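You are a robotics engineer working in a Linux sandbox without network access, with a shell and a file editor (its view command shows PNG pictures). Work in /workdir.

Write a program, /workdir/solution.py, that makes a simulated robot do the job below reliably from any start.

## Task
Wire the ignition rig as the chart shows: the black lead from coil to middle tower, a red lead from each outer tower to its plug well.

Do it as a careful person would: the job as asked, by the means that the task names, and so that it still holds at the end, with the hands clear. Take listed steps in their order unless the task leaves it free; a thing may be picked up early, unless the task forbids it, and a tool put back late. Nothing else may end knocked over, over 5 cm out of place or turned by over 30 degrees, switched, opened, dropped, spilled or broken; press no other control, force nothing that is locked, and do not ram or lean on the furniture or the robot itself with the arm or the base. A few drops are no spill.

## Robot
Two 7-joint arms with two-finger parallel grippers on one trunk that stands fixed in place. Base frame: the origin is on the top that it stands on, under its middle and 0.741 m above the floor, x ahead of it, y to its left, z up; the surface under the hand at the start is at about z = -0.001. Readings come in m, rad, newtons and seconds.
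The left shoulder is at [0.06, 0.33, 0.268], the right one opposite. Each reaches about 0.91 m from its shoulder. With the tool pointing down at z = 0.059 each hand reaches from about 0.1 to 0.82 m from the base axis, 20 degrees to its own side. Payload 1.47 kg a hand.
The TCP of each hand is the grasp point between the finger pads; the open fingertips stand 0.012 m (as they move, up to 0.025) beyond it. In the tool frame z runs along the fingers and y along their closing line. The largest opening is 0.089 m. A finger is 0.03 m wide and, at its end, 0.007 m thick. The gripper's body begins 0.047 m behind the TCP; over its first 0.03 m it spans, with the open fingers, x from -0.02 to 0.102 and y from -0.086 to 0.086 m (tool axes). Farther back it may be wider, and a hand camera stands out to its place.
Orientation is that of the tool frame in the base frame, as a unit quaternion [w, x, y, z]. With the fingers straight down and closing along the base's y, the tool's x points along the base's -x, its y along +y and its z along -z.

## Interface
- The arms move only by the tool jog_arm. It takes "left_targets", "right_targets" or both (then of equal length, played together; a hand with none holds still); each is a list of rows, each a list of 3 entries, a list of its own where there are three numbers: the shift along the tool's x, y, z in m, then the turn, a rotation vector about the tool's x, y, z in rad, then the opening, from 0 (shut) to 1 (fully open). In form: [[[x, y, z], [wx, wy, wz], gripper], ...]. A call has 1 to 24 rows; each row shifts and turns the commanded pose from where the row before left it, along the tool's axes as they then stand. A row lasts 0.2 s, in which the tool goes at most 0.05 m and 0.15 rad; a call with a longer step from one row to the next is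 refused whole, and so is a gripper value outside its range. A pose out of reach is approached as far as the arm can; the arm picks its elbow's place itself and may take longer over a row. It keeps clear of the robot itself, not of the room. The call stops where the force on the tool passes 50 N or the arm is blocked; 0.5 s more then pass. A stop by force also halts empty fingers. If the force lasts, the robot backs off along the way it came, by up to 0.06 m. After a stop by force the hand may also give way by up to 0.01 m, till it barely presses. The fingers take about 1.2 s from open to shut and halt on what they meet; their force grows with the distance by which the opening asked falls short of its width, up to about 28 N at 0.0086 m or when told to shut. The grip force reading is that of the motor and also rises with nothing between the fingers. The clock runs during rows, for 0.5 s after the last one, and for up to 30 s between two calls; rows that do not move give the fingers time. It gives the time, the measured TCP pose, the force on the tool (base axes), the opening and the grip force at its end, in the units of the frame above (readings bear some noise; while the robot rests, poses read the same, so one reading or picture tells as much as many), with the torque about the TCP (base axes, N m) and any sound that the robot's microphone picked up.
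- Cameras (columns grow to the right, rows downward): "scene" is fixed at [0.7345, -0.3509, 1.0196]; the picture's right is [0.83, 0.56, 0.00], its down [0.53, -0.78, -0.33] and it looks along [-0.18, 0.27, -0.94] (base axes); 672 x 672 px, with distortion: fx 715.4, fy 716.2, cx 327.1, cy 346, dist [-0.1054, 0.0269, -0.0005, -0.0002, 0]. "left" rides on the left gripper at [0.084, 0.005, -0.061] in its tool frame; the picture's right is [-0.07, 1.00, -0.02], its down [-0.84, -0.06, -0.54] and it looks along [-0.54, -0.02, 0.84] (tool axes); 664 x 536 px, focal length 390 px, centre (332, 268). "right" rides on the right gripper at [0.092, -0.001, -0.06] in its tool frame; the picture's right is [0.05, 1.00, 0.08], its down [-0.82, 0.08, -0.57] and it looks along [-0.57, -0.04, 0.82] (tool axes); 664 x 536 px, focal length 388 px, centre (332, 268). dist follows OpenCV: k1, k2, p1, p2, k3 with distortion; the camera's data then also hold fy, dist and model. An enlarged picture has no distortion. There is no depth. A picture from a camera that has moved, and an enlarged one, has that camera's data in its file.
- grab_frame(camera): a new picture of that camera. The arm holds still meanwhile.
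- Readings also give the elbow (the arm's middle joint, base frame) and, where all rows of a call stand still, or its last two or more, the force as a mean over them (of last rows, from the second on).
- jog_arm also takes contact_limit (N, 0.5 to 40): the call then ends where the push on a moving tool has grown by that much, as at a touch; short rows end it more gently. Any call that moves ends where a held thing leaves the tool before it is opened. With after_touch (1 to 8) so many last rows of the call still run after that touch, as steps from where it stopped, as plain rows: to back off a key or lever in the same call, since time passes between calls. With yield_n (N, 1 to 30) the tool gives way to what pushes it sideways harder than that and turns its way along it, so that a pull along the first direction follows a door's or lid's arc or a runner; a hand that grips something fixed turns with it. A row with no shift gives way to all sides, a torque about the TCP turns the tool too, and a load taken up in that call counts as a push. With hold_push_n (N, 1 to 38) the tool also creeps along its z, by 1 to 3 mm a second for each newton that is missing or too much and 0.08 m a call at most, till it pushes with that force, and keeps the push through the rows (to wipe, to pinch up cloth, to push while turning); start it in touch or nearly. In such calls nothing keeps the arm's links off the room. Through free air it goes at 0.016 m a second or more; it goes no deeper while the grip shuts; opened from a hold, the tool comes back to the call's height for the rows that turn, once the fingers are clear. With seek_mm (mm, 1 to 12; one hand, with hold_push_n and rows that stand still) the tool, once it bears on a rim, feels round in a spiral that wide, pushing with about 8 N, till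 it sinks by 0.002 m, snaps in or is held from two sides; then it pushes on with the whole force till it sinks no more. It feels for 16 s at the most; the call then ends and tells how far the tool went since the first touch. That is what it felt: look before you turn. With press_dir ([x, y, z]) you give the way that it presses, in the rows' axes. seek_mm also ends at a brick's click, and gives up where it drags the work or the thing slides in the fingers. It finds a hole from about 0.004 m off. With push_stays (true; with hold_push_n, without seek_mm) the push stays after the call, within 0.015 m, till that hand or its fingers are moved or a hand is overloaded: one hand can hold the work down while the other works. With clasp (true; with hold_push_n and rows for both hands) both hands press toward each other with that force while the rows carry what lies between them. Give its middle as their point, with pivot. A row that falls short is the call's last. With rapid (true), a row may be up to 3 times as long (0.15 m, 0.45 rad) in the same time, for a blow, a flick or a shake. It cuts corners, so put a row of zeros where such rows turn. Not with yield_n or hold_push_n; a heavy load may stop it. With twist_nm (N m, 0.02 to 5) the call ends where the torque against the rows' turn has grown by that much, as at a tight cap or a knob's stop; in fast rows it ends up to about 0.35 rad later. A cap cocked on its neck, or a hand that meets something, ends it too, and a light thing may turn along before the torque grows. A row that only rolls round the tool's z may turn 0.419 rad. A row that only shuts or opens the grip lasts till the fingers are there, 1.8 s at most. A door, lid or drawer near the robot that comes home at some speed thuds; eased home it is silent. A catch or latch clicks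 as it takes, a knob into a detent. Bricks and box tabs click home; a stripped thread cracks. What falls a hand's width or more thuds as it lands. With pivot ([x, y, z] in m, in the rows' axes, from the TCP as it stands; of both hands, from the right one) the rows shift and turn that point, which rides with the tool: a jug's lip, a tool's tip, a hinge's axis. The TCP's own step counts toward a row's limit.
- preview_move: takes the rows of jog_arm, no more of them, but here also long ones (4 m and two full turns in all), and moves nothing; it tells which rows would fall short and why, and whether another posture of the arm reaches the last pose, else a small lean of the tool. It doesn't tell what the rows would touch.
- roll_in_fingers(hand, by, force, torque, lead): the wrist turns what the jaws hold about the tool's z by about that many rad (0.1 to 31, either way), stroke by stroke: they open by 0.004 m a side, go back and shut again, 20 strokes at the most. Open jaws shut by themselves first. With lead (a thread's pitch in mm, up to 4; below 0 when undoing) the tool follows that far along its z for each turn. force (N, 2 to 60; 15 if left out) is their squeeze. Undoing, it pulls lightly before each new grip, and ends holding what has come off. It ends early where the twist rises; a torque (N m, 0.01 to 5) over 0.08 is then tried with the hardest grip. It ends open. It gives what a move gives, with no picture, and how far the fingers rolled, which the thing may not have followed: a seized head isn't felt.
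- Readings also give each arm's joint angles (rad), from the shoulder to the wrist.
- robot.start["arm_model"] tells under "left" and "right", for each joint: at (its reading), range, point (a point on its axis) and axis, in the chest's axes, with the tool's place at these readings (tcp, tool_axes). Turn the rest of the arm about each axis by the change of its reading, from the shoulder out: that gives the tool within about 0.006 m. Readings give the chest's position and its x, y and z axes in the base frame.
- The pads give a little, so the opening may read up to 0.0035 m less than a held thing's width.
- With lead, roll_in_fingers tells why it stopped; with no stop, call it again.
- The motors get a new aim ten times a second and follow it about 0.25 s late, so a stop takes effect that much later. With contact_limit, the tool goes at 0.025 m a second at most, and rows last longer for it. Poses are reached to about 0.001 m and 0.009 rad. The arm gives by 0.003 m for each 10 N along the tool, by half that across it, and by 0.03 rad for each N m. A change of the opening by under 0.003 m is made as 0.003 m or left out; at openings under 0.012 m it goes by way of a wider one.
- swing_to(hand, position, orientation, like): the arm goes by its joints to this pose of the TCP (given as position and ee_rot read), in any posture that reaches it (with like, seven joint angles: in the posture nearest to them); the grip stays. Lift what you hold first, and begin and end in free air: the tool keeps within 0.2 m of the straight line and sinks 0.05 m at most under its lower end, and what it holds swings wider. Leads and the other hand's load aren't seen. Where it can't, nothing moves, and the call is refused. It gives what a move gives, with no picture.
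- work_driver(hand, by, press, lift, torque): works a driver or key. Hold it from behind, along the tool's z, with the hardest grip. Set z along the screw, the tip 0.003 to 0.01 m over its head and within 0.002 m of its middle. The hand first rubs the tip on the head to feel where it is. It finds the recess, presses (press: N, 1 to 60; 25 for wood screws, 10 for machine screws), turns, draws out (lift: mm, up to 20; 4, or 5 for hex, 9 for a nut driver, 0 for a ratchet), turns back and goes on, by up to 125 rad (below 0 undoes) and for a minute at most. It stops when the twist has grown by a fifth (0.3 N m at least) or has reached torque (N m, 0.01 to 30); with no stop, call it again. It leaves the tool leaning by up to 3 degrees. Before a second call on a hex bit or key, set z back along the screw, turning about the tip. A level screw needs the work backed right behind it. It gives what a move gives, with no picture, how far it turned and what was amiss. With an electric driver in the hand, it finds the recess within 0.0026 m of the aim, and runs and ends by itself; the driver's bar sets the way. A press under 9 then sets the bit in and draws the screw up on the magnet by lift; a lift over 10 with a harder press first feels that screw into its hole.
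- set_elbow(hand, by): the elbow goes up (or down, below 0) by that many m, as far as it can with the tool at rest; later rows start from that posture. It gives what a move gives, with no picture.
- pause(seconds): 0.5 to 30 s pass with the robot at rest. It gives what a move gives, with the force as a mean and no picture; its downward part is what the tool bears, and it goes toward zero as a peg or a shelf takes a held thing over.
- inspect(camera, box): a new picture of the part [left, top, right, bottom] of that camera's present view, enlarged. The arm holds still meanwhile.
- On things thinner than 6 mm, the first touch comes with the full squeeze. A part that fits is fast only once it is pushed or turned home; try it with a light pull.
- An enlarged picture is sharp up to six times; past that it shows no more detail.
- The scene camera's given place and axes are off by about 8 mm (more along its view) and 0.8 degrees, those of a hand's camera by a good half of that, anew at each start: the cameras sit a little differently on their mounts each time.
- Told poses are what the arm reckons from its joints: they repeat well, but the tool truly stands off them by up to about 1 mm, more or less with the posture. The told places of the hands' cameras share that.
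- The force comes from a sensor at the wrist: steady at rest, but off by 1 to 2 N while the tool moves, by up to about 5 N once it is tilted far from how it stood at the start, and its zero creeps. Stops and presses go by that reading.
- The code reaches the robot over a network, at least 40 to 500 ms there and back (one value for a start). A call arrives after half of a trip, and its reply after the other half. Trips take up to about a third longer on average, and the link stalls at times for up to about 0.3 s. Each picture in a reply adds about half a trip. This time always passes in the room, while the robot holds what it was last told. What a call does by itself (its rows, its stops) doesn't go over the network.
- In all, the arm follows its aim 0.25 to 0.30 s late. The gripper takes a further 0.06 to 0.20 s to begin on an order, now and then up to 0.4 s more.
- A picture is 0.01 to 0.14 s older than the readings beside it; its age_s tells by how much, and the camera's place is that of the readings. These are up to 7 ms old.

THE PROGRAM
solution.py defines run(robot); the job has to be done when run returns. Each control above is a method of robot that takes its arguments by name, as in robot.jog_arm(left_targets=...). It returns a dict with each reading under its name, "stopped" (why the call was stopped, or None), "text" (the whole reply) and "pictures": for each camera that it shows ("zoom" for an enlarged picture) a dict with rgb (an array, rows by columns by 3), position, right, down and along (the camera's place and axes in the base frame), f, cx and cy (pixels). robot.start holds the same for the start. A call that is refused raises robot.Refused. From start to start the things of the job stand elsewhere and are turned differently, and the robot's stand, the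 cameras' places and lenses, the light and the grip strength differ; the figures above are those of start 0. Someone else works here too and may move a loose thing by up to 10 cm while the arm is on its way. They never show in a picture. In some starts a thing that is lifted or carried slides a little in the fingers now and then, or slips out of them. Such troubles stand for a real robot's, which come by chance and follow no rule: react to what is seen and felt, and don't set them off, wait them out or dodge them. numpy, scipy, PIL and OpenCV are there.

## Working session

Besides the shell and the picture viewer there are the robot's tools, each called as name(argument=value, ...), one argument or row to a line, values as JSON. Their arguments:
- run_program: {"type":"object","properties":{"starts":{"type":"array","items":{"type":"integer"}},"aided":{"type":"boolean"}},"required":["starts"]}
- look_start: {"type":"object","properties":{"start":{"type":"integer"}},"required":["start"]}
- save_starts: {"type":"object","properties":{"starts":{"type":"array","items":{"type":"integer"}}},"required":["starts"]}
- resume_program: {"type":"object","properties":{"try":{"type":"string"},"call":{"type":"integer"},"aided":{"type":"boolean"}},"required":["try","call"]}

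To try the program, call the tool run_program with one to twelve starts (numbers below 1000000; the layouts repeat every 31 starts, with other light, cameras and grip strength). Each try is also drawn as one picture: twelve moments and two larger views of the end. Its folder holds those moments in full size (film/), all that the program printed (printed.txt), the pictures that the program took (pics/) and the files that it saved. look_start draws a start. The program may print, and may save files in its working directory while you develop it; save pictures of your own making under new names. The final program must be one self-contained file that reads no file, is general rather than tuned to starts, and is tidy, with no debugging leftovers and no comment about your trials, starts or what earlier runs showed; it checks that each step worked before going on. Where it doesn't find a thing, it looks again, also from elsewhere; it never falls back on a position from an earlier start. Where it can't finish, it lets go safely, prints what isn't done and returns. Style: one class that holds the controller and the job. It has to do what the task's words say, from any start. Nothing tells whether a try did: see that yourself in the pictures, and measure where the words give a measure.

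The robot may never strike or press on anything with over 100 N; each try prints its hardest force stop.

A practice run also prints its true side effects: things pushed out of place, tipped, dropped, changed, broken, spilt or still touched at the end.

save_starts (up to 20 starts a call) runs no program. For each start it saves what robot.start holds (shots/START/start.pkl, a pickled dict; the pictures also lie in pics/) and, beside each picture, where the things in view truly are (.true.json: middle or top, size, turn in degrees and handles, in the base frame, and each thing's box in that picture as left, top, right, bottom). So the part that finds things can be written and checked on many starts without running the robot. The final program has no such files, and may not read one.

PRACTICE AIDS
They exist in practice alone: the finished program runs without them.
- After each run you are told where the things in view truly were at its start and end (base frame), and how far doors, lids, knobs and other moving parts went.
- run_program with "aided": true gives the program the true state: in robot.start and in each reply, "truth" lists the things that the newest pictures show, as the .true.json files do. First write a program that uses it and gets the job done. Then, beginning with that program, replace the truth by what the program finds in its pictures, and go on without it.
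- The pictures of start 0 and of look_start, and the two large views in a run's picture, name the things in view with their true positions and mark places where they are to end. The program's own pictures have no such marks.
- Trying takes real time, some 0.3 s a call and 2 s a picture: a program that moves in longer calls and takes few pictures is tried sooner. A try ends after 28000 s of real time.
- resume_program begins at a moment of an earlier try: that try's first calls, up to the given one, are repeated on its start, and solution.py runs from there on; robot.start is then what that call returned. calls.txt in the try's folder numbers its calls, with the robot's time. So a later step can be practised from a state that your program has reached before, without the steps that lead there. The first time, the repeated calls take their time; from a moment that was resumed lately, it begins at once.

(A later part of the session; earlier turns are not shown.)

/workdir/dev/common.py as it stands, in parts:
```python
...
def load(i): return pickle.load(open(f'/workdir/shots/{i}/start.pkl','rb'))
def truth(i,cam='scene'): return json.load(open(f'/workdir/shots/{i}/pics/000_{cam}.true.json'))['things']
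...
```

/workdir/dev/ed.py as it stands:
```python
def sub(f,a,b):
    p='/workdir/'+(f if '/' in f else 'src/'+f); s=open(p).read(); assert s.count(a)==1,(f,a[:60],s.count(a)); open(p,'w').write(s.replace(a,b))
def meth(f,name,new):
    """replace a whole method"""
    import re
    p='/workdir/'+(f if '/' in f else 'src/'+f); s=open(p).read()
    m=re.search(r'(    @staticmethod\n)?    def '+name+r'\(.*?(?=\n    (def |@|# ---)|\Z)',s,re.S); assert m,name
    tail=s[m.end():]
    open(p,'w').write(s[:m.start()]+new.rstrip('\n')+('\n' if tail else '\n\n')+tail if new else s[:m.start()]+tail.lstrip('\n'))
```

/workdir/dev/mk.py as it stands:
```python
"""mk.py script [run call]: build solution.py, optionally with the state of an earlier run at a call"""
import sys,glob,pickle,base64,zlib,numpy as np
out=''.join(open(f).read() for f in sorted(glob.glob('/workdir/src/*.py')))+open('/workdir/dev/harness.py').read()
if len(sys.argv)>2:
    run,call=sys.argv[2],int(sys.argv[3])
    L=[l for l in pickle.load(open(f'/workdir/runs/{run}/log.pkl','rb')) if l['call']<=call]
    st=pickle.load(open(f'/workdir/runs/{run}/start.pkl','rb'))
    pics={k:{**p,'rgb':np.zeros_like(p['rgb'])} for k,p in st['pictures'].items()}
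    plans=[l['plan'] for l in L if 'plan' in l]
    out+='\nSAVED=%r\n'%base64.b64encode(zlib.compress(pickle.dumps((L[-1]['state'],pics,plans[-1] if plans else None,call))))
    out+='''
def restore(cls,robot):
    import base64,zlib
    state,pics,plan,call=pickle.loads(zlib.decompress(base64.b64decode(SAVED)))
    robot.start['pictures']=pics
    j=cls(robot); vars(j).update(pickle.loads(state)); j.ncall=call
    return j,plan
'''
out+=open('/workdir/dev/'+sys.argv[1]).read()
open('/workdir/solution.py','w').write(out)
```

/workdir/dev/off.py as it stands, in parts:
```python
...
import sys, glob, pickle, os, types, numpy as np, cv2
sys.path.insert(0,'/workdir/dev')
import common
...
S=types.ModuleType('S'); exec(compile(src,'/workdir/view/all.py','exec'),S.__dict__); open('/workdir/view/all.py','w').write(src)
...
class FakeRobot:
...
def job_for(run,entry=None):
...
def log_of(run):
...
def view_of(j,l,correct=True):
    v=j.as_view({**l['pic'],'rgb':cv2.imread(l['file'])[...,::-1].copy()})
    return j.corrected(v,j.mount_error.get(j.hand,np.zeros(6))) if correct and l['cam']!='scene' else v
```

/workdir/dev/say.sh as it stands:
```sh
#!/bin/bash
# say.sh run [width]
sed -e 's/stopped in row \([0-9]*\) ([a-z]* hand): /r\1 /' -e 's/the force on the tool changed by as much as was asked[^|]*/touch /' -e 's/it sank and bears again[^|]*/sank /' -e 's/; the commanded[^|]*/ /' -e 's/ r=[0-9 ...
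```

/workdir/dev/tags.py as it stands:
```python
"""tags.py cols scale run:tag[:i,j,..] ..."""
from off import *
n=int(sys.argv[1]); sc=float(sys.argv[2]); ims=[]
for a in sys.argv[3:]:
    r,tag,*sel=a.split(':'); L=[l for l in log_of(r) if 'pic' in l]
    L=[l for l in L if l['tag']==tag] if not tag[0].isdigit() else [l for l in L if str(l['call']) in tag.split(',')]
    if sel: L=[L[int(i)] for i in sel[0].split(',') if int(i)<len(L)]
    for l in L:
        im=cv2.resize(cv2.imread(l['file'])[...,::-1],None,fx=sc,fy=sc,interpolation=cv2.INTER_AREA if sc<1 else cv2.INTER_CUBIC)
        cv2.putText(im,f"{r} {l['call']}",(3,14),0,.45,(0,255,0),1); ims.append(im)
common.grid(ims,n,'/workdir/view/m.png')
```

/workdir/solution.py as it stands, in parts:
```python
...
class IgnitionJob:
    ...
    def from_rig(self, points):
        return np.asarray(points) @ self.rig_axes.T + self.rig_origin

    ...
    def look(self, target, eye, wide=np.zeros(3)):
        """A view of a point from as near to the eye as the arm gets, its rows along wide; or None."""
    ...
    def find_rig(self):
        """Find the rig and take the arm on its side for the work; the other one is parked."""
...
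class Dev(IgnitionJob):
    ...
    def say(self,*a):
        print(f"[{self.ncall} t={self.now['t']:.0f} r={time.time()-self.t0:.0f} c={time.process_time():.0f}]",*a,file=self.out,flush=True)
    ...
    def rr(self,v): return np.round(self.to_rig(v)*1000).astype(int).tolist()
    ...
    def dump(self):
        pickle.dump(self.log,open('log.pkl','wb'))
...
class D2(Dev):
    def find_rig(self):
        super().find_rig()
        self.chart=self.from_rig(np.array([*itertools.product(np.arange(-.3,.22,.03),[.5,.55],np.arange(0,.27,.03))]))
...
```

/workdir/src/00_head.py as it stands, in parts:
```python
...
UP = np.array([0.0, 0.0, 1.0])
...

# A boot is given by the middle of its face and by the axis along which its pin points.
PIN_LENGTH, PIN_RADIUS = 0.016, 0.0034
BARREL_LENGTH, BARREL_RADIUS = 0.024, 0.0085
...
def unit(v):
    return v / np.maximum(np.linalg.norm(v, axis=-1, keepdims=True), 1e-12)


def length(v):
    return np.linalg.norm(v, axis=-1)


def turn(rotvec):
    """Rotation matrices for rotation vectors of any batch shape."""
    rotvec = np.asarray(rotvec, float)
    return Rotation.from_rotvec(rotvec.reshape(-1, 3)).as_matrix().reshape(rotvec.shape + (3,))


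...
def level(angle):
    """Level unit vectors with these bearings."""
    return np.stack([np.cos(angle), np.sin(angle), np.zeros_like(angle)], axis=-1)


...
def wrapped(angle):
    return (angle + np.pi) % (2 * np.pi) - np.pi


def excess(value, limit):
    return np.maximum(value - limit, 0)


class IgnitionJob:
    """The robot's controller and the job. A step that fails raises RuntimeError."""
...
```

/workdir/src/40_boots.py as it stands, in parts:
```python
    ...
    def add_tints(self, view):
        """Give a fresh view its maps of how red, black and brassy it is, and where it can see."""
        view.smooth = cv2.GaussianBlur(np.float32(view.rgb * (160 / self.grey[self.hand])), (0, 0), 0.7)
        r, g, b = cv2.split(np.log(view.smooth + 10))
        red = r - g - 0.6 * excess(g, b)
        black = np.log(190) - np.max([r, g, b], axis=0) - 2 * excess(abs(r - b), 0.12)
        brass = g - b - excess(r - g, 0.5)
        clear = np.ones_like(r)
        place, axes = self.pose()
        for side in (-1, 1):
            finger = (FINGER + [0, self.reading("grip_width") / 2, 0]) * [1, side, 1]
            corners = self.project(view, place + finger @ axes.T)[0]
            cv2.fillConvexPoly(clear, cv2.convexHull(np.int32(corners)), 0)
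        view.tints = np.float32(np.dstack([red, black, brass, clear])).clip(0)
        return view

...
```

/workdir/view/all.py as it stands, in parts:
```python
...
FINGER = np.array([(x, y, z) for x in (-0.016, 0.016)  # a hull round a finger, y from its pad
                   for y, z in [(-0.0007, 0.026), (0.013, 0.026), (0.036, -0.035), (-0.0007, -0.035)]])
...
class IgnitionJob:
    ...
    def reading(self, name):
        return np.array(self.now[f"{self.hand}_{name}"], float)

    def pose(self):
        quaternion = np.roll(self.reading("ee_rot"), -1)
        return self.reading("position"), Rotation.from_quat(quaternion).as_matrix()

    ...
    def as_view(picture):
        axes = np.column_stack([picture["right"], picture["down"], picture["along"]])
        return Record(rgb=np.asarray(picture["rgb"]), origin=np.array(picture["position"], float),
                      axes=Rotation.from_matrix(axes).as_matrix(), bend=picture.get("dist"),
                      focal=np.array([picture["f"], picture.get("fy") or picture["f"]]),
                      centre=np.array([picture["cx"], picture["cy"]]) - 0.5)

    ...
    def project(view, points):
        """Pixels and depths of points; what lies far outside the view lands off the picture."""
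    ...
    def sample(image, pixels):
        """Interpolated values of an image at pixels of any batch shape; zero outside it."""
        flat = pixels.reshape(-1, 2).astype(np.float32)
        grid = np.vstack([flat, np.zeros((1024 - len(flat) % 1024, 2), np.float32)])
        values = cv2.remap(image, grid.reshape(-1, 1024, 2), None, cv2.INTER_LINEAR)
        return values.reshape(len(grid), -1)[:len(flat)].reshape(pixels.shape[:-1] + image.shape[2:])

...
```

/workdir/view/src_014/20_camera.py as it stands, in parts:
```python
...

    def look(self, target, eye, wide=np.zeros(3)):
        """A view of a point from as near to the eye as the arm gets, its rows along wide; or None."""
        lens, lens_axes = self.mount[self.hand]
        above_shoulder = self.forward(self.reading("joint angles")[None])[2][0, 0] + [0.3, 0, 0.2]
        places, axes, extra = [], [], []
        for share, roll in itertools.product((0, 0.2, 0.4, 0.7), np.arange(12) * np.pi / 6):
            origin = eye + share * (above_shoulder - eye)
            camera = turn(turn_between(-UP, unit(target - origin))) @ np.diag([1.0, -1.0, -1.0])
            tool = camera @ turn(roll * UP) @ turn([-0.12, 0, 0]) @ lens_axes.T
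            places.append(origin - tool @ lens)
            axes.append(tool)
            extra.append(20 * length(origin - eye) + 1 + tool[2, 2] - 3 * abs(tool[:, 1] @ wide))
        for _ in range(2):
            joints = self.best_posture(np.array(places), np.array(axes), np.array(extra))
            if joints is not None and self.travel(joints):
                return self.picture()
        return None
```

View /workdir/view/m.png

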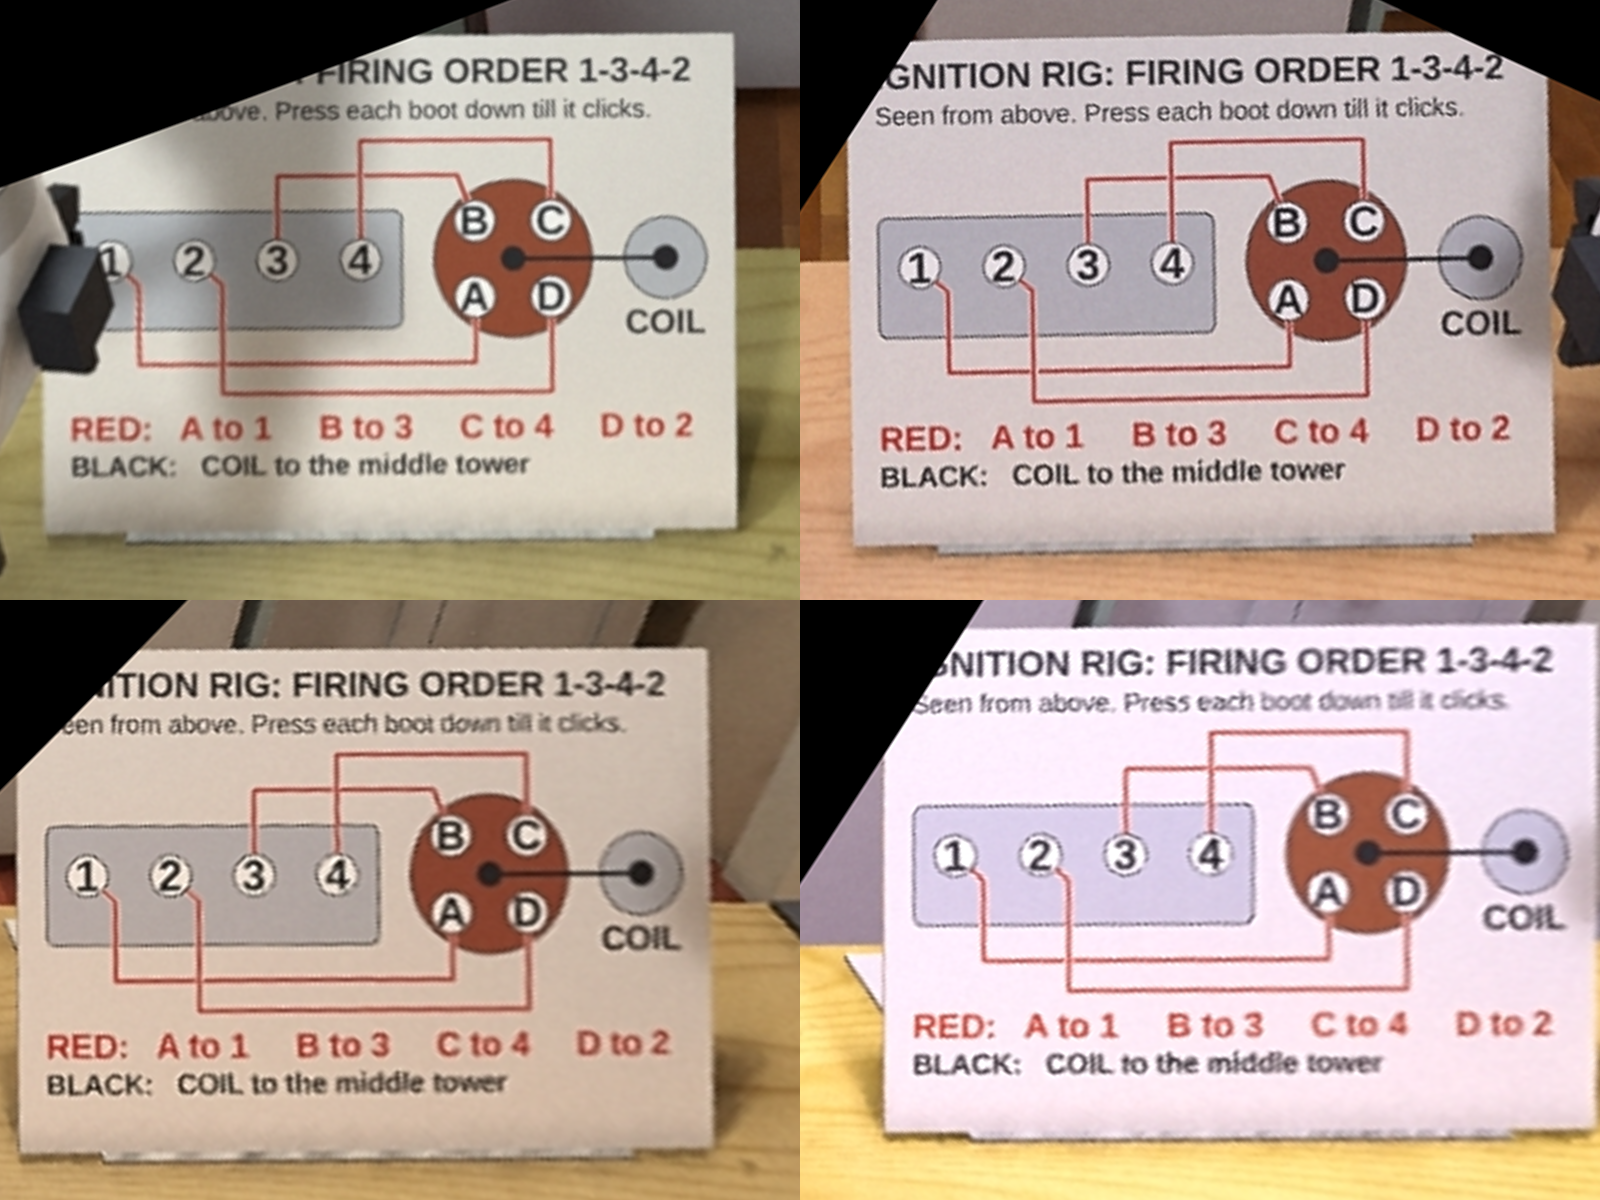

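```bash
cd /workdir && cat > src/35_chart.py <<'EOF'
    # ---------------------------------------------------------------- the chart

    def on_chart(self, marks, stands):
        """Where marks on the sheet are when the chart stands at (x, y, yaw), or at many such."""
        foot = stands * [1, 1, 0] + (self.rig_origin[2] - BOARD_THICKNESS) * UP
        return marks @ SHEET_AXES @ turn(-stands[..., 2:] * UP) + foot[..., None, :]

    def spot_chart(self, views):
        """Find where the chart's print fits the views best, and keep the arms clear of that place."""
        greens = [cv2.GaussianBlur(np.log(np.float32(view.rgb[..., 1]) + 20), (0, 0), 1.5) for view in views]
        inks = [cv2.morphologyEx(green, cv2.MORPH_BLACKHAT, np.ones((61, 61))) for green in greens]
        stands = self.random.uniform([0.1, -0.8, -np.pi], [1.0, 0.8, np.pi], (80000, 3))
        for spread, kept in [(0.02, 300), (0.01, 100), (0.005, 30), (0.003, 10), (0.002, 8), (0.001, 8), (0, 1)]:
            marks = self.random.uniform([-0.21, 0.005], [0.21, 0.305], (150 + 2000000 // len(stands), 2))
            wanted = sum(depth * (length(excess(abs(marks - (u, v)), (half_u, half_v))) <= radius)
                         for u, v, half_u, half_v, radius, depth in CHART_PRINT)
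            scores = []
            for batch in np.array_split(stands, 20):
                points = self.on_chart(marks, batch)
                seen = np.array([self.sample(ink, self.project(view, points)[0]) for view, ink in zip(views, inks)])
                match = unit(seen - seen.mean(-1, keepdims=True)) @ unit(wanted - wanted.mean())
                scores += [*(excess(match, 0.2) ** 2).sum(0)]
            stands = np.repeat(stands[np.argsort(scores)[-kept:]], 30, axis=0)
            stands += self.random.normal(0, spread, stands.shape) * [1, 1, 6]
        self.chart_stand, self.score = stands[0], max(scores)
        sheet = self.on_chart(np.mgrid[-0.21:0.21:15j, 0.005:0.305:11j].reshape(2, -1).T, stands[0])
        self.chart = np.linspace(sheet, sheet * [1, 1, 0], 6).reshape(-1, 3)

    def read_wells(self, view):
        """Match the figures in the chart's red line with the wells' numbers in its drawing."""
        def patch(middle, half_width, half_height, cell):
            marks = middle + cell * np.mgrid[-half_width:half_width + 1, -half_height:half_height + 1].T
            points = self.on_chart(marks, self.chart_stand)
            return self.sample(np.float32(view.rgb[..., 1]), self.project(view, points)[0])

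        return np.array([[cv2.matchTemplate(patch(figure, 22, 28, 0.0005), patch(number, 12, 17, 0.00064),
                                            cv2.TM_CCOEFF_NORMED).max()
                          for number in WELL_NUMBERS] for figure in RED_FIGURES])

EOF
cat > /tmp/e3.py <<'EOF'
import sys; sys.path.insert(0,'/workdir/dev')
from ed import *
sub('00_head.py','''
# A boot is given''','''BOARD_THICKNESS = 0.008

# The chart's sheet leans back. Marks on it: to the right of its middle, and up from its foot.
SHEET_AXES = np.array([(1.0, 0.0, 0.0), (0.0, 0.5, 0.866)])
CHART_PRINT = [  # rounded boxes: middle, half sizes, radius, darkness
    (0.074, 0.167, 0, 0, 0.048, 1.0), (0.166, 0.167, 0, 0, 0.008, 1.2),
    *[(u, v, 0, 0, 0.012, -0.7) for u in (0.051, 0.097) for v in (0.144, 0.190)],
    (-0.091, 0.161, 0.096, 0.032, 0.004, 0.2), (-0.005, 0.282, 0.187, 0.008, 0, 0.55),
    (-0.017, 0.258, 0.175, 0.005, 0, 0.35), (-0.053, 0.043, 0.138, 0.006, 0, 0.45)]
WELL_NUMBERS = [(-0.166 + 0.05 * k, 0.167) for k in range(4)]  # 1 to 4 in the drawing
RED_FIGURES = [(-0.074 + 0.084 * k, 0.066) for k in range(4)]  # after "A to" ... "D to"

# A boot is given''')
EOF
python /tmp/e3.py; cat > dev/tchart.py <<'EOF'
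from off import *
import time
for i in map(int,sys.argv[1:]):
    if i in(4,24): continue
    j=S.IgnitionJob(FakeRobot(common.load(i))); V=[j.as_view(p) for p in j.robot.start['pictures'].values()]
    T={t['name']:t for c in('scene','left','right') for t in common.truth(i,c)}
    j.rig_origin[2]=T['ignition rig']['foot_top_z'][0] if 'ignition rig' in T else T['ignition chart']['foot_top_z'][0]+.008
    t0=time.time(); j.spot_chart(V); s=j.chart_stand; c=s[:2]+.1*level(s[2]+np.pi/2)[:2]; t=T.get('ignition chart')
    M=j.read_wells(j.as_view(j.robot.start['pictures']['scene']))
    print(i,'%.1fs'%(time.time()-t0),c,np.degrees(wrapped(s[2])).round(1),'%.2f'%j.score,t and (c-t['centre'][:2],t['yaw']),M.argmax(1)+1,M.max(1))
EOF
cd dev; export OMP_NUM_THREADS=1; (python tchart.py $(seq 0 15) > /tmp/a.txt 2>&1 & python tchart.py $(seq 16 30) > /tmp/b.txt 2>&1; wait); cat /tmp/a.txt /tmp/b.txt
```

```text
0 3.7s [0.262 0.223] 95.6 0.08 (array([-0.207, -0.123]), 6.0) [1 1 1 2] [0.874 0.75  0.703 0.655]
1 3.7s [0.467 0.38 ] -1.7 0.15 None [2 3 2 3] [0.786 0.772 0.576 0.628]
2 3.9s [ 0.457 -0.388] 175.0 0.30 None [3 3 4 4] [0.633 0.754 0.808 0.391]
3 4.0s [ 0.546 -0.263] 177.9 0.35 None [1 3 4 2] [0.846 0.831 0.832 0.777]
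5 4.0s [ 0.956 -0.49 ] 22.3 0.10 (array([ 0.398, -0.703]), -4.0) [1 1 1 1] [0. 0. 0. 0.]
6 4.0s [ 0.547 -0.314] 176.8 0.40 None [1 3 4 2] [0.836 0.811 0.809 0.793]
7 3.7s [0.589 0.323] -40.2 0.06 (array([0.031, 0.054]), -4.0) [2 4 2 3] [ 0.57   0.623  0.645 -0.295]
8 3.7s [ 0.367 -0.371] 19.9 0.07 None [1 1 1 1] [1. 1. 1. 1.]
9 3.8s [ 0.547 -0.252] -179.1 0.29 None [1 3 4 2] [0.855 0.824 0.867 0.72 ]
10 3.8s [ 0.56  -0.276] -179.2 0.36 (array([0.023, 0.004]), -180.0) [1 3 4 2] [0.814 0.768 0.798 0.747]
11 3.9s [0.47 0.34] 8.0 0.30 None [1 3 4 2] [0.829 0.828 0.89  0.872]
12 4.0s [0.386 0.212] -56.0 0.12 (array([-0.169, -0.001]), -6.0) [1 1 1 1] [1. 1. 1. 1.]
13 3.9s [0.58  0.265] -27.0 0.08 None [3 2 2 3] [0.233 0.938 0.692 0.651]
14 4.1s [0.554 0.309] -15.4 0.07 None [3 3 3 4] [0.646 0.311 0.484 0.466]
15 3.5s [ 0.519 -0.532] -10.5 0.09 None [1 1 1 1] [1. 1. 1. 1.]
16 4.0s [0.544 0.29 ] 1.4 0.34 None [1 3 4 2] [0.729 0.748 0.862 0.833]
17 3.9s [ 0.495 -0.331] 176.9 0.35 (array([-0.02 , -0.016]), 176.0) [3 3 4 3] [0.717 0.788 0.79  0.589]
18 3.9s [ 0.467 -0.352] 1.7 0.09 None [4 1 2 4] [0.609 0.78  0.833 0.557]
19 4.0s [ 0.502 -0.334] 175.3 0.34 (array([-0.003, -0.005]), 174.0) [1 3 4 2] [0.761 0.804 0.839 0.739]
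20 3.9s [ 0.523 -0.28 ] -178.1 0.33 (array([-0.041, -0.022]), -178.0) [3 3 4 1] [0.704 0.791 0.837 0.425]
21 3.7s [ 0.557 -0.253] -176.9 0.33 None [1 3 4 2] [0.829 0.722 0.8   0.788]
22 3.8s [ 0.564 -0.237] -173.3 0.12 (array([ 0.002, -0.004]), -175.0) [2 2 2 2] [0.53  0.347 0.355 0.457]
23 3.8s [ 0.519 -0.333] 174.1 0.37 (array([0.001, 0.   ]), 173.0) [1 3 4 2] [0.809 0.801 0.778 0.731]
25 3.7s [0.26  0.478] -94.6 0.10 None [1 1 1 1] [1. 1. 1. 1.]
26 3.8s [0.039 0.257] 111.5 0.06 None [2 2 2 2] [0.536 0.565 0.573 0.497]
27 3.8s [0.394 0.353] 2.8 0.17 None [3 4 3 1] [0.596 0.67  0.421 0.461]
28 3.9s [0.511 0.339] 5.4 0.18 None [1 3 4 2] [0.751 0.776 0.842 0.799]
29 3.9s [ 0.491 -0.308] 178.0 0.26 (array([0.003, 0.003]), 178.0) [1 3 4 2] [0.78  0.737 0.816 0.666]
30 4.0s [0.53  0.306] 2.8 0.28 None [3 3 4 2] [0.715 0.846 0.904 0.765]
```

```bash
cd /workdir && cat > src/35_chart.py <<'EOF'
    # ---------------------------------------------------------------- the chart

    @staticmethod
    def on_chart(marks, middle, yaw):
        """Where marks on the sheet are, for one or many places of its disc and turns of its stand."""
        return marks @ SHEET_AXES @ turn(np.multiply.outer(-yaw, UP)) + middle[..., None, :]

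    def spot_chart(self, view):
        """The place and turn at which the chart's print fits a view, or None; arms keep clear of it."""
        green = cv2.GaussianBlur(np.log(np.float32(view.rgb[..., 1]) + 20), (0, 0), 1.5)
        ink = cv2.morphologyEx(green, cv2.MORPH_BLACKHAT, np.ones((121, 121)))
        low, high = [0, 0, 0.13, -4], [*ink.shape[::-1], 0.16, 4]  # the disc's pixel and height; yaw
        trials = self.random.uniform(low, high, (80000, 4))
        for spread, kept in [(8, 400), (5, 100), (3, 30), (2, 10), (1, 8), (0.6, 6), (0.3, 6), (0, 1)]:
            marks = self.random.uniform(*SHEET, (150 + 2000000 // len(trials), 2))
            wanted = sum(dark * (length(excess(abs(marks - (u, v)), (half_u, half_v))) <= radius)
                         for u, v, half_u, half_v, radius, dark in CHART_PRINT)
            rays = self.rays(view, trials[:, :2])
            middles = view.origin + rays * (trials[:, 2:3] - view.origin[2]) / np.minimum(rays[:, 2:], -0.2)
            match = []
            for batch in np.array_split(np.arange(len(trials)), 20):
                points = self.on_chart(marks, middles[batch], trials[batch, 3])
                seen = self.sample(ink, self.project(view, points)[0])
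                match += [*unit(seen - seen.mean(1, keepdims=True)) @ unit(wanted - wanted.mean())]
            trials = np.repeat(trials[np.argsort(match)[-kept:]], 30, axis=0)
            trials = self.random.normal(trials, spread * np.array([1, 1, 0.002, 0.015])).clip(low, high)
        if max(match) < 0.62:
            return None
        stand = middles[np.argmax(match)], trials[0, 3]
        sheet = self.on_chart(np.array([*itertools.product(*np.linspace(*SHEET, 14).T)]), *stand)
        self.chart = np.linspace(sheet, sheet * [1, 1, 0], 6).reshape(-1, 3)
        return stand

    def match_figures(self, view, stand):
        """How like each figure in the chart's red line is to each well's number in its drawing."""
        def patch(mark, half_width, half_height, cell):
            marks = mark + cell * np.mgrid[-half_width:half_width + 1, -half_height:half_height + 1].T
            pixels = self.project(view, self.on_chart(marks, *stand))[0]
            return self.sample(np.float32(view.rgb[..., 1]), pixels)

        return np.array([[cv2.matchTemplate(patch(figure, 22, 28, 0.0005), patch(number, 12, 17, 0.00064),
                                            cv2.TM_CCOEFF_NORMED).max()
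                          for number in WELL_NUMBERS] for figure in RED_FIGURES])

    def read_chart(self):
        """Find the chart, and read from close by which well belongs to each outer tower."""
        for way in level(np.radians([90, 70, 0, 180, 110, 270, 45, 135, 90])):
            between = np.array([0.0, 0.38, 0.1])
            view = self.look(self.from_rig(between + 0.1 * way), self.from_rig(between - 0.3 * way + 0.4 * UP))
            stand = view and self.spot_chart(view)
            if stand:
                middle = self.on_chart(SHEET, *stand).mean(0)
                view = self.look(middle, middle + 0.28 * (UP - level(stand[1] + np.pi / 2)), level(stand[1]))
                stand = view and self.spot_chart(view)
            if stand:
                match = self.match_figures(view, stand)
                if len(set(match.argmax(1))) == 4 and match.max(1).min() > 0.65:
                    return {tower: str(well + 1) for tower, well in zip("ABCD", match.argmax(1))}
        raise RuntimeError("the chart could not be read")

EOF
cat > /tmp/e4.py <<'EOF'
import sys,re; sys.path.insert(0,'/workdir/dev')
from ed import *
s=open('/workdir/src/00_head.py').read()
a=s.index('BOARD_THICKNESS'); b=s.index('\n# A boot is given')
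s=s[:a]+'''
# The chart's sheet leans back. Marks on it: to the right of its drawn disc's middle, and above that.
SHEET_AXES = np.array([(1.0, 0.0, 0.0), (0.0, 0.5, 0.866)])
SHEET = np.array([(-0.284, -0.162), (0.136, 0.138)])  # two opposite corners
CHART_PRINT = [  # rounded boxes: middle, half sizes, radius, darkness
    (0, 0, 0, 0, 0.048, 1.0), (0.092, 0, 0, 0, 0.008, 1.2), (-0.165, -0.006, 0.096, 0.032, 0.004, 0.2),
    *[(u, v, 0, 0, 0.012, -0.7) for u in (-0.023, 0.023) for v in (-0.023, 0.023)],
    (-0.079, 0.115, 0.187, 0.008, 0, 0.55), (-0.091, 0.091, 0.175, 0.005, 0, 0.35),
    (-0.127, -0.124, 0.138, 0.006, 0, 0.45)]
WELL_NUMBERS = [(-0.240 + 0.050 * k, 0.0) for k in range(4)]  # 1 to 4 in the drawing
RED_FIGURES = [(-0.148 + 0.084 * k, -0.101) for k in range(4)]  # what follows "A to" ... "D to"
CHART_PRINT += [(u, v, 0.004, 0.009, 0, 0.5) for u, v in WELL_NUMBERS + RED_FIGURES]
'''+s[b:]
open('/workdir/src/00_head.py','w').write(s)
EOF
python /tmp/e4.py; cat > dev/run_chart.py <<'EOF'
class D2(Dev):
    def spot_chart(self,view):
        s=super().spot_chart(view); self.say('chart',s and (self.rr(s[0]),s[1])); return s
    def match_figures(self,*a):
        m=super().match_figures(*a); self.say(m.round(2).tolist()); return m
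    def calibrate(self):
        self.tag='chart'; self.say(self.read_chart()); return True
def run(robot):
    j=D2(robot)
    try: j.find_rig()
    except RuntimeError as e: j.say('FAILED',e); print(e)
    finally: j.dump()
EOF
cp solution.py view/solution_014.py; python dev/mk.py run_chart.py
```

```text
(no output)
```

run_program(
  starts=[0,2,12,26],
  aided=true,
)

```text
start 0: the program ran to its end; ended at 71 s after 40 calls; force stops 0; side effects: none; picture: runs/015_start0/film.png
truly, at the start (base frame, m): coil lead middle [0.555, -0.119, 0.011]; black lead boot middle [0.396, -0.136, 0.015], turned 98.0 degrees; black lead boot middle [0.714, -0.102, 0.015], turned -87.0 degrees; red plug lead middle [0.468, -0.101, 0.011]; red lead boot middle [0.229, -0.127, 0.015], turned -90.0 degrees; red lead boot middle [0.706, -0.075, 0.015], turned -95.0 degrees; red plug lead middle [0.634, -0.056, 0.011]; red lead boot middle [0.395, -0.082, 0.015], turned -103.0 degrees; red lead boot middle [0.872, -0.03, 0.015], turned 113.0 degrees; red plug lead middle [0.462, -0.047, 0.011]; red lead boot middle [0.223, -0.073, 0.015], turned -90.0 degrees; red lead boot middle [0.7, -0.022, 0.015], turned -95.0 degrees; red plug lead middle [0.628, -0.002, 0.011]; red lead boot middle [0.389, -0.028, 0.015], turned -103.0 degrees; red lead boot middle [0.866, 0.023, 0.015], turned 113.0 degrees; ignition chart middle [0.469, 0.346, 0.131], turned 6.0 degrees
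truly, at the end (base frame, m): coil lead middle [0.555, -0.119, 0.011]; black lead boot middle [0.396, -0.136, 0.015], turned 98.0 degrees; black lead boot middle [0.714, -0.102, 0.015], turned -87.0 degrees; red plug lead middle [0.468, -0.101, 0.011]; red lead boot middle [0.229, -0.127, 0.015], turned -90.0 degrees; red lead boot middle [0.706, -0.075, 0.015], turned -95.0 degrees; red plug lead middle [0.634, -0.056, 0.011]; red lead boot middle [0.395, -0.082, 0.015], turned -103.0 degrees; red lead boot middle [0.872, -0.03, 0.015], turned 113.0 degrees; red plug lead middle [0.462, -0.047, 0.011]; red lead boot middle [0.223, -0.073, 0.015], turned -90.0 degrees; red lead boot middle [0.7, -0.022, 0.015], turned -95.0 degrees; red plug lead middle [0.628, -0.002, 0.011]; red lead boot middle [0.389, -0.028, 0.015], turned -103.0 degrees; red lead boot middle [0.866, 0.023, 0.015], turned 113.0 degrees; ignition chart middle [0.469, 0.346, 0.131], turned 6.0 degrees
the chart could not be read

start 2: the program ran to its end; ended at 16 s after 10 calls; force stops 0; side effects: none; picture: runs/015_start2/film.png
truly, at the start (base frame, m): coil lead middle [0.524, 0.115, 0.012]; black lead boot middle [0.683, 0.102, 0.016], turned -92.0 degrees; black lead boot middle [0.364, 0.128, 0.016], turned 82.0 degrees; red plug lead middle [0.606, 0.081, 0.012]; red lead boot middle [0.846, 0.061, 0.016], turned 79.0 degrees; red lead boot middle [0.367, 0.101, 0.016], turned 74.0 degrees; red plug lead middle [0.435, 0.068, 0.012]; red lead boot middle [0.674, 0.048, 0.016], turned 66.0 degrees; red lead boot middle [0.196, 0.088, 0.016], turned -78.0 degrees; red plug lead middle [0.602, 0.027, 0.012]; red lead boot middle [0.841, 0.007, 0.016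], turned 79.0 degrees; red lead boot middle [0.363, 0.047, 0.016], turned 74.0 degrees; red plug lead middle [0.43, 0.014, 0.012]; red lead boot middle [0.67, -0.006, 0.016], turned 66.0 degrees; red lead boot middle [0.191, 0.034, 0.016], turned -78.0 degrees; ignition rig middle [0.532, 0.21, 0.064], turned 175.0 degrees
truly, at the end (base frame, m): coil lead middle [0.524, 0.115, 0.012]; black lead boot middle [0.683, 0.102, 0.016], turned -92.0 degrees; black lead boot middle [0.364, 0.128, 0.016], turned 82.0 degrees; red plug lead middle [0.606, 0.081, 0.012]; red lead boot middle [0.846, 0.061, 0.016], turned 79.0 degrees; red lead boot middle [0.367, 0.101, 0.016], turned 74.0 degrees; red plug lead middle [0.435, 0.068, 0.012]; red lead boot middle [0.674, 0.048, 0.016], turned 66.0 degrees; red lead boot middle [0.196, 0.088, 0.016], turned -78.0 degrees; red plug lead middle [0.602, 0.027, 0.012]; red lead boot middle [0.841, 0.007, 0.016], turned 79.0 degrees; red lead boot middle [0.363, 0.047, 0.016], turned 74.0 degrees; red plug lead middle [0.43, 0.014, 0.012]; red lead boot middle [0.67, -0.006, 0.016], turned 66.0 degrees; red lead boot middle [0.191, 0.034, 0.016], turned -78.0 degrees; ignition chart middle [0.492, -0.344, 0.132], turned 175.0 degrees

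start 12: the program ran to its end; ended at 70 s after 37 calls; force stops 0; side effects: none; picture: runs/015_start12/film.png
truly, at the start (base frame, m): coil lead middle [0.539, -0.257, 0.012]; black lead boot middle [0.381, -0.234, 0.016], turned 84.0 degrees; black lead boot middle [0.698, -0.279, 0.016], turned -101.0 degrees; red plug lead middle [0.459, -0.218, 0.011]; red lead boot middle [0.697, -0.252, 0.016], turned -109.0 degrees; red plug lead middle [0.631, -0.215, 0.011]; red lead boot middle [0.393, -0.182, 0.016], turned -117.0 degrees; red lead boot middle [0.869, -0.249, 0.016], turned 99.0 degrees; red plug lead middle [0.467, -0.165, 0.011]; red lead boot middle [0.704, -0.198, 0.016], turned -109.0 degrees; red plug lead middle [0.639, -0.162, 0.011]; red lead boot middle [0.401, -0.128, 0.016], turned -117.0 degrees; red lead boot middle [0.876, -0.195, 0.016], turned 99.0 degrees; ignition rig middle [0.526, -0.352, 0.063], turned -8.0 degrees; ignition chart middle [0.555, 0.213, 0.131], turned -6.0 degrees; ignition board middle [0.536, -0.281, 0.003], turned -8.0 degrees
truly, at the end (base frame, m): coil lead middle [0.539, -0.257, 0.012]; black lead boot middle [0.381, -0.234, 0.016], turned 84.0 degrees; black lead boot middle [0.698, -0.279, 0.016], turned -101.0 degrees; red plug lead middle [0.459, -0.218, 0.011]; red lead boot middle [0.697, -0.252, 0.016], turned -109.0 degrees; red plug lead middle [0.631, -0.215, 0.011]; red lead boot middle [0.393, -0.182, 0.016], turned -117.0 degrees; red lead boot middle [0.869, -0.249, 0.016], turned 99.0 degrees; red plug lead middle [0.467, -0.165, 0.011]; red lead boot middle [0.704, -0.198, 0.016], turned -109.0 degrees; red plug lead middle [0.639, -0.162, 0.011]; red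 lead boot middle [0.401, -0.128, 0.016], turned -117.0 degrees; red lead boot middle [0.876, -0.195, 0.016], turned 99.0 degrees; ignition chart middle [0.555, 0.213, 0.131], turned -6.0 degrees; ignition board middle [0.536, -0.281, 0.003], turned -8.0 degrees; ignition rig middle [0.526, -0.352, 0.063], turned -8.0 degrees

start 26: the program ran to its end; ended at 89 s after 49 calls; force stops 0; side effects: none; picture: runs/015_start26/film.png
truly, at the start (base frame, m): coil lead middle [0.532, -0.189, 0.008]; black lead boot middle [0.372, -0.196, 0.012], turned 96.0 degrees; black lead boot middle [0.692, -0.181, 0.012], turned -91.0 degrees; red plug lead middle [0.446, -0.166, 0.008]; red lead boot middle [0.206, -0.176, 0.012], turned -105.0 degrees; red lead boot middle [0.686, -0.158, 0.012], turned 96.0 degrees; red plug lead middle [0.614, -0.131, 0.008]; red lead boot middle [0.374, -0.142, 0.012], turned -96.0 degrees; red lead boot middle [0.854, -0.12, 0.012], turned 113.0 degrees; red plug lead middle [0.443, -0.116, 0.008]; red lead boot middle [0.203, -0.124, 0.012], turned 93.0 degrees; red lead boot middle [0.683, -0.118, 0.012], turned -96.0 degrees; red plug lead middle [0.612, -0.081, 0.008]; red lead boot middle [0.372, -0.083, 0.013], turned -119.0 degrees; red lead boot middle [0.851, -0.063, 0.012], turned 96.0 degrees; ignition rig middle [0.536, -0.285, 0.059], turned 3.0 degrees
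truly, at the end (base frame, m): coil lead middle [0.532, -0.189, 0.008]; black lead boot middle [0.372, -0.196, 0.012], turned 96.0 degrees; black lead boot middle [0.692, -0.181, 0.012], turned -91.0 degrees; red plug lead middle [0.446, -0.166, 0.008]; red lead boot middle [0.206, -0.176, 0.012], turned -105.0 degrees; red lead boot middle [0.686, -0.158, 0.012], turned 96.0 degrees; red plug lead middle [0.614, -0.131, 0.008]; red lead boot middle [0.374, -0.142, 0.012], turned -96.0 degrees; red lead boot middle [0.854, -0.12, 0.012], turned 113.0 degrees; red plug lead middle [0.443, -0.116, 0.008]; red lead boot middle [0.203, -0.124, 0.012], turned 93.0 degrees; red lead boot middle [0.683, -0.118, 0.012], turned -96.0 degrees; red plug lead middle [0.612, -0.081, 0.008]; red lead boot middle [0.372, -0.083, 0.013], turned -119.0 degrees; red lead boot middle [0.851, -0.063, 0.012], turned 96.0 degrees; ignition chart middle [0.534, -0.017, 0.139], turned -87.0 degrees
the chart could not be read
```

```bash
cd /workdir && for s in 0 2 12 26; do dev/say.sh 015_start$s 150 | head -8; done; cd dev; python tags.py 4 0.6 015_start0:chart:0,1 015_start2:chart:0,1 015_start12:chart:0,1 015_start26:chart:0,2
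```

```text
[7 t=13] chart None
[10 t=17] chart None
[13 t=24] chart ([49,552,150],np.float64(0.09726424338088267))
[16 t=32] chart None
[19 t=37] chart ([39,542,144],np.float64(0.0999764284342782))
[22 t=41] chart None
[25 t=46] chart None
[28 t=50] chart None
[7 t=10] chart ([84,550,142],np.float64(3.0519766223521856))
[10 t=15] chart ([77,549,146],np.float64(-3.2334196603719483))
[10 t=15] [[0.800000011920929,0.4099999964237213,0.6399999856948853,0.6600000262260437],[0.7200000286102295,0.5199999809265137,0.8199999928474426,0.58
[10 t=15] {A: 1,B: 3,C: 4,D: 2}
[5 t=9] SWING DIFFERS [ 2.67 -1.49 -0.6   0.81 -1.02  2.12 -1.84] [ 2.433 -1.157 -1.417  0.881 -0.243  1.873 -2.128]
[7 t=10] chart ([-11,545,140],np.float64(-0.1059761147610768))
[10 t=18] chart None
[13 t=22] chart None
[16 t=30] chart ([-7,548,141],np.float64(-0.11126211880979138))
[19 t=37] chart None
[22 t=43] chart ([-2,557,148],np.float64(-0.10991144408962773))
[25 t=49] chart None
[7 t=10] chart None
[10 t=15] chart ([-18,209,155],np.float64(-1.487016771525026))
[13 t=20] chart ([-9,202,148],np.float64(-1.4554364011687069))
[13 t=20] [[0.8799999952316284,0.47999998927116394,0.6499999761581421,0.6600000262260437],[0.550000011920929,0.6100000143051147,0.8100000023841858,0.5
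[16 t=24] chart ([-16,205,152],np.float64(-1.4639171117852474))
[19 t=29] chart ([-11,204,149],np.float64(-1.4514663597478148))
[19 t=29] [[0.8399999737739563,0.5099999904632568,0.5899999737739563,0.6100000143051147],[0.49000000953674316,0.6200000047683716,0.8600000143051147,0.
[22 t=35] chart ([-20,200,140],np.float64(-1.5500029854551622))
```

View /workdir/view/m.png

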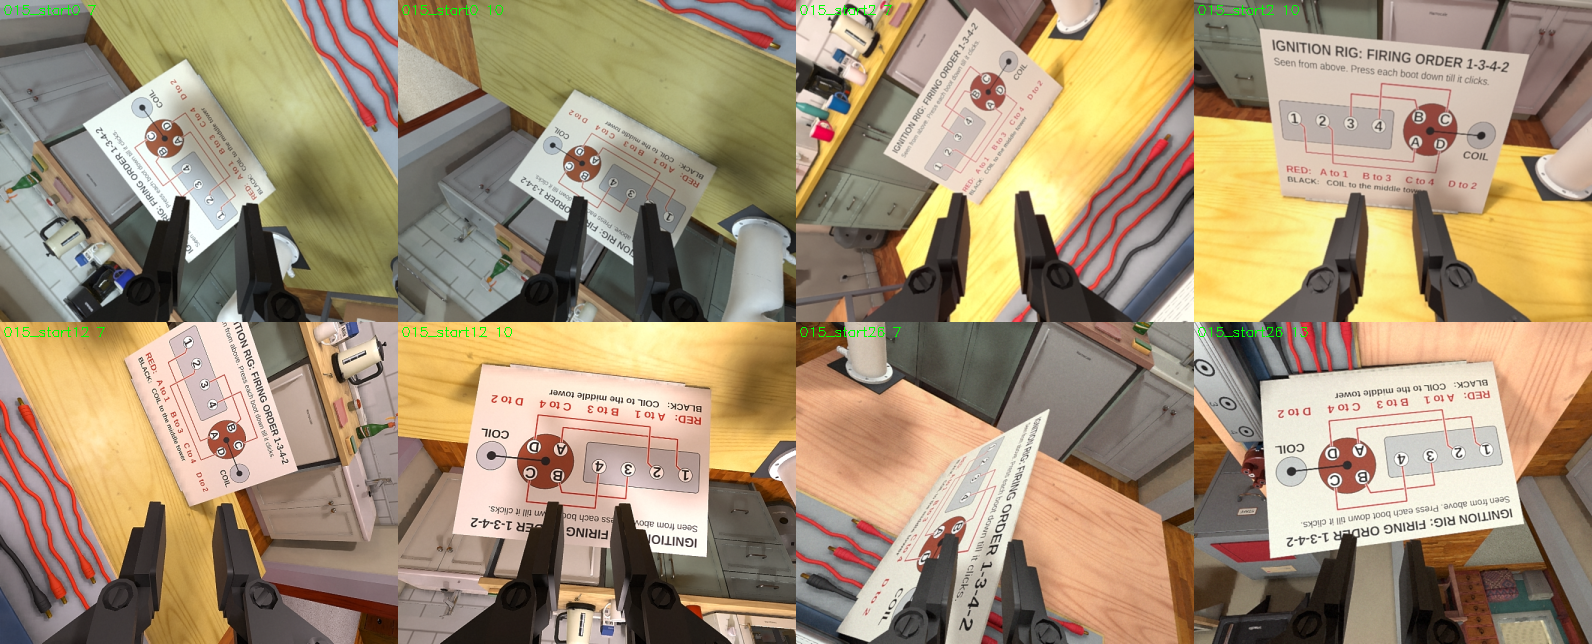

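```bash
cd /workdir && cat > /tmp/e5.py <<'EOF'
import sys,re; sys.path.insert(0,'/workdir/dev')
from ed import *
sub('40_boots.py','''        clear = np.ones_like(r)
        place, axes = self.pose()
        for side in (-1, 1):
            finger = (FINGER + [0, self.reading("grip_width") / 2, 0]) * [1, side, 1]
            corners = self.project(view, place + finger @ axes.T)[0]
            cv2.fillConvexPoly(clear, cv2.convexHull(np.int32(corners)), 0)
        view.tints = np.float32(np.dstack([red, black, brass, clear])).clip(0)
''','''        view.tints = np.float32(np.dstack([red, black, brass, self.past_fingers(view)])).clip(0)
''')
sub('20_camera.py','''    def look(self''','''    def past_fingers(self, view):
        """A map of a fresh view: zero where a finger may show in it, one elsewhere."""
        clear, (place, axes) = np.ones(view.rgb.shape[:2], np.float32), self.pose()
        for side in (-1, 1):
            finger = (FINGER + [0, self.reading("grip_width") / 2, 0]) * [1, side, 1]
            corners = self.project(view, place + finger @ axes.T)[0]
            cv2.fillConvexPoly(clear, cv2.convexHull(np.int32(corners)), 0)
        return clear

    def look(self''')
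sub('35_chart.py','''        low, high = [0, 0, 0.13, -4], [*ink.shape[::-1], 0.16, 4]  # the disc's pixel and height; yaw
''','''        ink = np.dstack([ink, self.past_fingers(view)])
        low, high = [0, 0, 0.13, -4], [*green.shape[::-1], 0.16, 4]  # the disc's pixel and height; yaw
''')
sub('35_chart.py','''                seen = self.sample(ink, self.project(view, points)[0])
                match += [*unit(seen - seen.mean(1, keepdims=True)) @ unit(wanted - wanted.mean())]
''','''                seen, clear = np.moveaxis(self.sample(ink, self.project(view, points)[0]), -1, 0)
                seen -= np.average(seen, 1, clear + 1e-6)[:, None]
                match += [*unit(seen * clear) @ unit(wanted - wanted.mean())]
''')
sub('35_chart.py','''        if max(match) < 0.62:''','''        self.score=max(match)
        if max(match) < 0.62:''')
meth('35_chart.py','match_figures','''    def match_figures(self, view, stand):
        """How like each figure in the chart's red line is to each well's number in its drawing."""
        def patch(mark, cell):
            points = self.on_chart(mark + cell * np.mgrid[-26:27, -31:32].T, *stand)
            return self.sample(np.float32(view.rgb[..., 1]), self.project(view, points)[0])

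        def cropped(image):
            col, row = cv2.minMaxLoc(cv2.GaussianBlur(image, (0, 0), 11)[17:-17, 12:-12])[2]
            return image[row:row + 35, col:col + 25]

        numbers = [cropped(patch(mark, 0.00064)) for mark in WELL_NUMBERS]
        return np.array([[cv2.matchTemplate(patch(mark, 0.0005), number, cv2.TM_CCOEFF_NORMED).max()
                          for number in numbers] for mark in RED_FIGURES])
''')
EOF
python /tmp/e5.py; cat > dev/tchart.py <<'EOF'
from off import *
for r in sys.argv[1:]:
  for l in log_of(r):
    if l.get('tag')=='chart':
        j=job_for(r,l); v=view_of(j,l); s=j.spot_chart(v); out=[r[-7:],l['call'],'%.2f'%j.score]
        if s:
            M=j.match_figures(v,s); d=M[range(4),[0,2,3,1]]; M2=M.copy(); M2[range(4),[0,2,3,1]]=0
            out+=[(s[0]*1e3).round(),np.degrees(wrapped(s[1])).round(1),M.argmax(1)+1,d.round(2),(d-M2.max(1)).round(2)]
        print(*out)
EOF
cd dev; export OMP_NUM_THREADS=1; (python tchart.py 015_start0 015_start2 015_start12 > /tmp/a.txt 2>&1 & python tchart.py 015_start26 > /tmp/b.txt 2>&1; wait); cat /tmp/a.txt /tmp/b.txt
```

```text
_start0 7 0.53
_start0 10 0.64 [539. 342. 142.] 5.5 [1 1 1 1] [0.47 0.19 0.42 0.17] [ 0.11 -0.25 -0.03 -0.24]
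_start0 13 0.80 [551. 345. 150.] 5.6 [1 1 1 1] [1.   0.73 0.79 1.  ] [ 0.   -0.27 -0.21  0.  ]
_start0 16 0.71 [538. 338. 147.] 5.7 [4 4 4 4] [0.52 0.48 0.68 0.33] [-0.16 -0.01  0.09 -0.18]
_start0 19 0.79 [543. 334. 144.] 5.7 [1 3 4 2] [0.7  0.66 0.91 0.36] [0.13 0.03 0.35 0.08]
_start0 22 0.66 [539. 340. 146.] 5.5 [4 4 4 4] [0.41 0.41 0.87 0.39] [-0.18 -0.13  0.38 -0.07]
_start0 25 0.57
_start0 28 0.55
_start0 31 0.64 [539. 342. 146.] 5.5 [1 4 4 2] [0.71 0.35 0.88 0.62] [ 0.12 -0.28  0.43  0.04]
_start0 34 0.80 [542. 335. 141.] 5.5 [1 4 4 4] [0.65 0.65 0.87 0.58] [ 0.02 -0.06  0.37 -0.04]
_start0 37 0.67 [538. 339. 146.] 5.4 [4 3 4 2] [0.44 0.55 0.88 0.55] [-0.15  0.03  0.37  0.06]
_start0 40 0.65 [539. 340. 146.] 5.4 [1 1 2 2] [0.73 0.37 0.38 0.73] [ 0.19 -0.19 -0.15  0.3 ]
_start2 7 0.78 [ 409. -332.  143.] 175.3 [1 4 4 4] [0.68 0.63 0.87 0.49] [ 0.01 -0.    0.34 -0.06]
_start2 10 0.79 [ 415. -332.  147.] 174.7 [4 3 4 2] [0.5  0.67 0.88 0.66] [-0.13  0.03  0.38  0.08]
start12 7 0.80 [620. 188. 141.] -6.3 [1 3 4 2] [0.71 0.84 0.89 0.78] [0.14 0.26 0.36 0.17]
start12 10 0.72 [633. 189. 148.] -6.2 [4 3 4 2] [0.35 0.69 0.83 0.49] [-0.15  0.23  0.38  0.04]
start12 13 0.74 [633. 186. 145.] -6.4 [1 3 4 2] [0.89 0.74 0.82 0.87] [0.33 0.06 0.26 0.3 ]
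start12 16 0.76 [625. 191. 140.] -6.6 [1 1 1 1] [1.   1.   0.82 1.  ] [ 0.    0.   -0.18  0.  ]
start12 19 0.75 [633. 190. 147.] -6.3 [4 3 4 2] [0.35 0.64 0.84 0.58] [-0.17  0.11  0.37  0.07]
start12 22 0.73 [631. 197. 149.] -6.2 [1 3 4 2] [0.81 0.83 0.88 0.83] [0.27 0.19 0.28 0.23]
start12 25 0.74 [633. 189. 148.] -6.2 [4 3 4 2] [0.36 0.63 0.83 0.67] [-0.2   0.01  0.38  0.09]
start12 28 0.67 [636. 194. 146.] -5.6 [1 3 4 4] [0.58 0.75 0.89 0.45] [ 0.01  0.11  0.22 -0.13]
start12 31 0.40
start12 34 0.73 [623. 188. 141.] -6.4 [1 1 1 1] [1.   0.85 0.87 1.  ] [ 0.   -0.15 -0.13  0.  ]
start12 37 0.75 [622. 194. 146.] -6.4 [1 3 4 2] [0.59 0.86 0.9  0.83] [0.04 0.32 0.34 0.17]
start26 7 0.43
start26 10 0.76 [523. -84. 155.] -85.2 [1 4 4 1] [0.7  0.4  0.89 0.  ] [ 0.14 -0.22  0.37  0.  ]
start26 13 0.73 [533. -90. 147.] -83.1 [1 3 4 3] [0.78 0.84 0.88 0.25] [ 0.17  0.21  0.37 -0.18]
start26 16 0.78 [525. -88. 152.] -83.9 [1 3 4 4] [0.81 0.83 0.88 0.22] [ 0.19  0.22  0.35 -0.3 ]
start26 19 0.72 [531. -89. 148.] -83.4 [1 3 4 2] [0.79 0.82 0.9  0.38] [0.22 0.23 0.34 0.06]
start26 22 0.74 [523. -92. 144.] -88.7 [1 4 4 2] [0.45 0.33 0.65 0.52] [ 0.   -0.25  0.07  0.1 ]
start26 25 0.67 [531. -89. 148.] -83.9 [1 3 4 3] [0.81 0.83 0.9  0.25] [ 0.22  0.25  0.32 -0.24]
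start26 28 0.73 [519. -86. 135.] -89.1 [4 4 2 4] [0.33 0.48 0.49 0.24] [-0.25 -0.08 -0.01 -0.14]
start26 31 0.68 [531. -90. 147.] -83.3 [1 3 4 4] [0.78 0.84 0.89 0.21] [ 0.18  0.2   0.29 -0.25]
start26 34 0.71 [531. -90. 150.] -85.9 [1 3 4 4] [0.84 0.78 0.84 0.17] [ 0.19  0.15  0.25 -0.34]
start26 37 0.75 [528. -84. 149.] -84.4 [3 3 4 2] [0.55 0.82 0.92 0.3 ] [-0.05  0.22  0.43  0.01]
start26 40 0.71 [532. -89. 147.] -82.7 [1 3 4 3] [0.78 0.82 0.89 0.26] [ 0.21  0.21  0.43 -0.06]
start26 43 0.52
start26 46 0.78 [523. -88. 138.] -88.1 [4 4 4 1] [0.38 0.34 0.87 0.19] [-0.23 -0.28  0.39 -0.14]
start26 49 0.69 [531. -90. 147.] -83.5 [1 3 4 3] [0.81 0.84 0.88 0.23] [ 0.19  0.22  0.27 -0.29]
```

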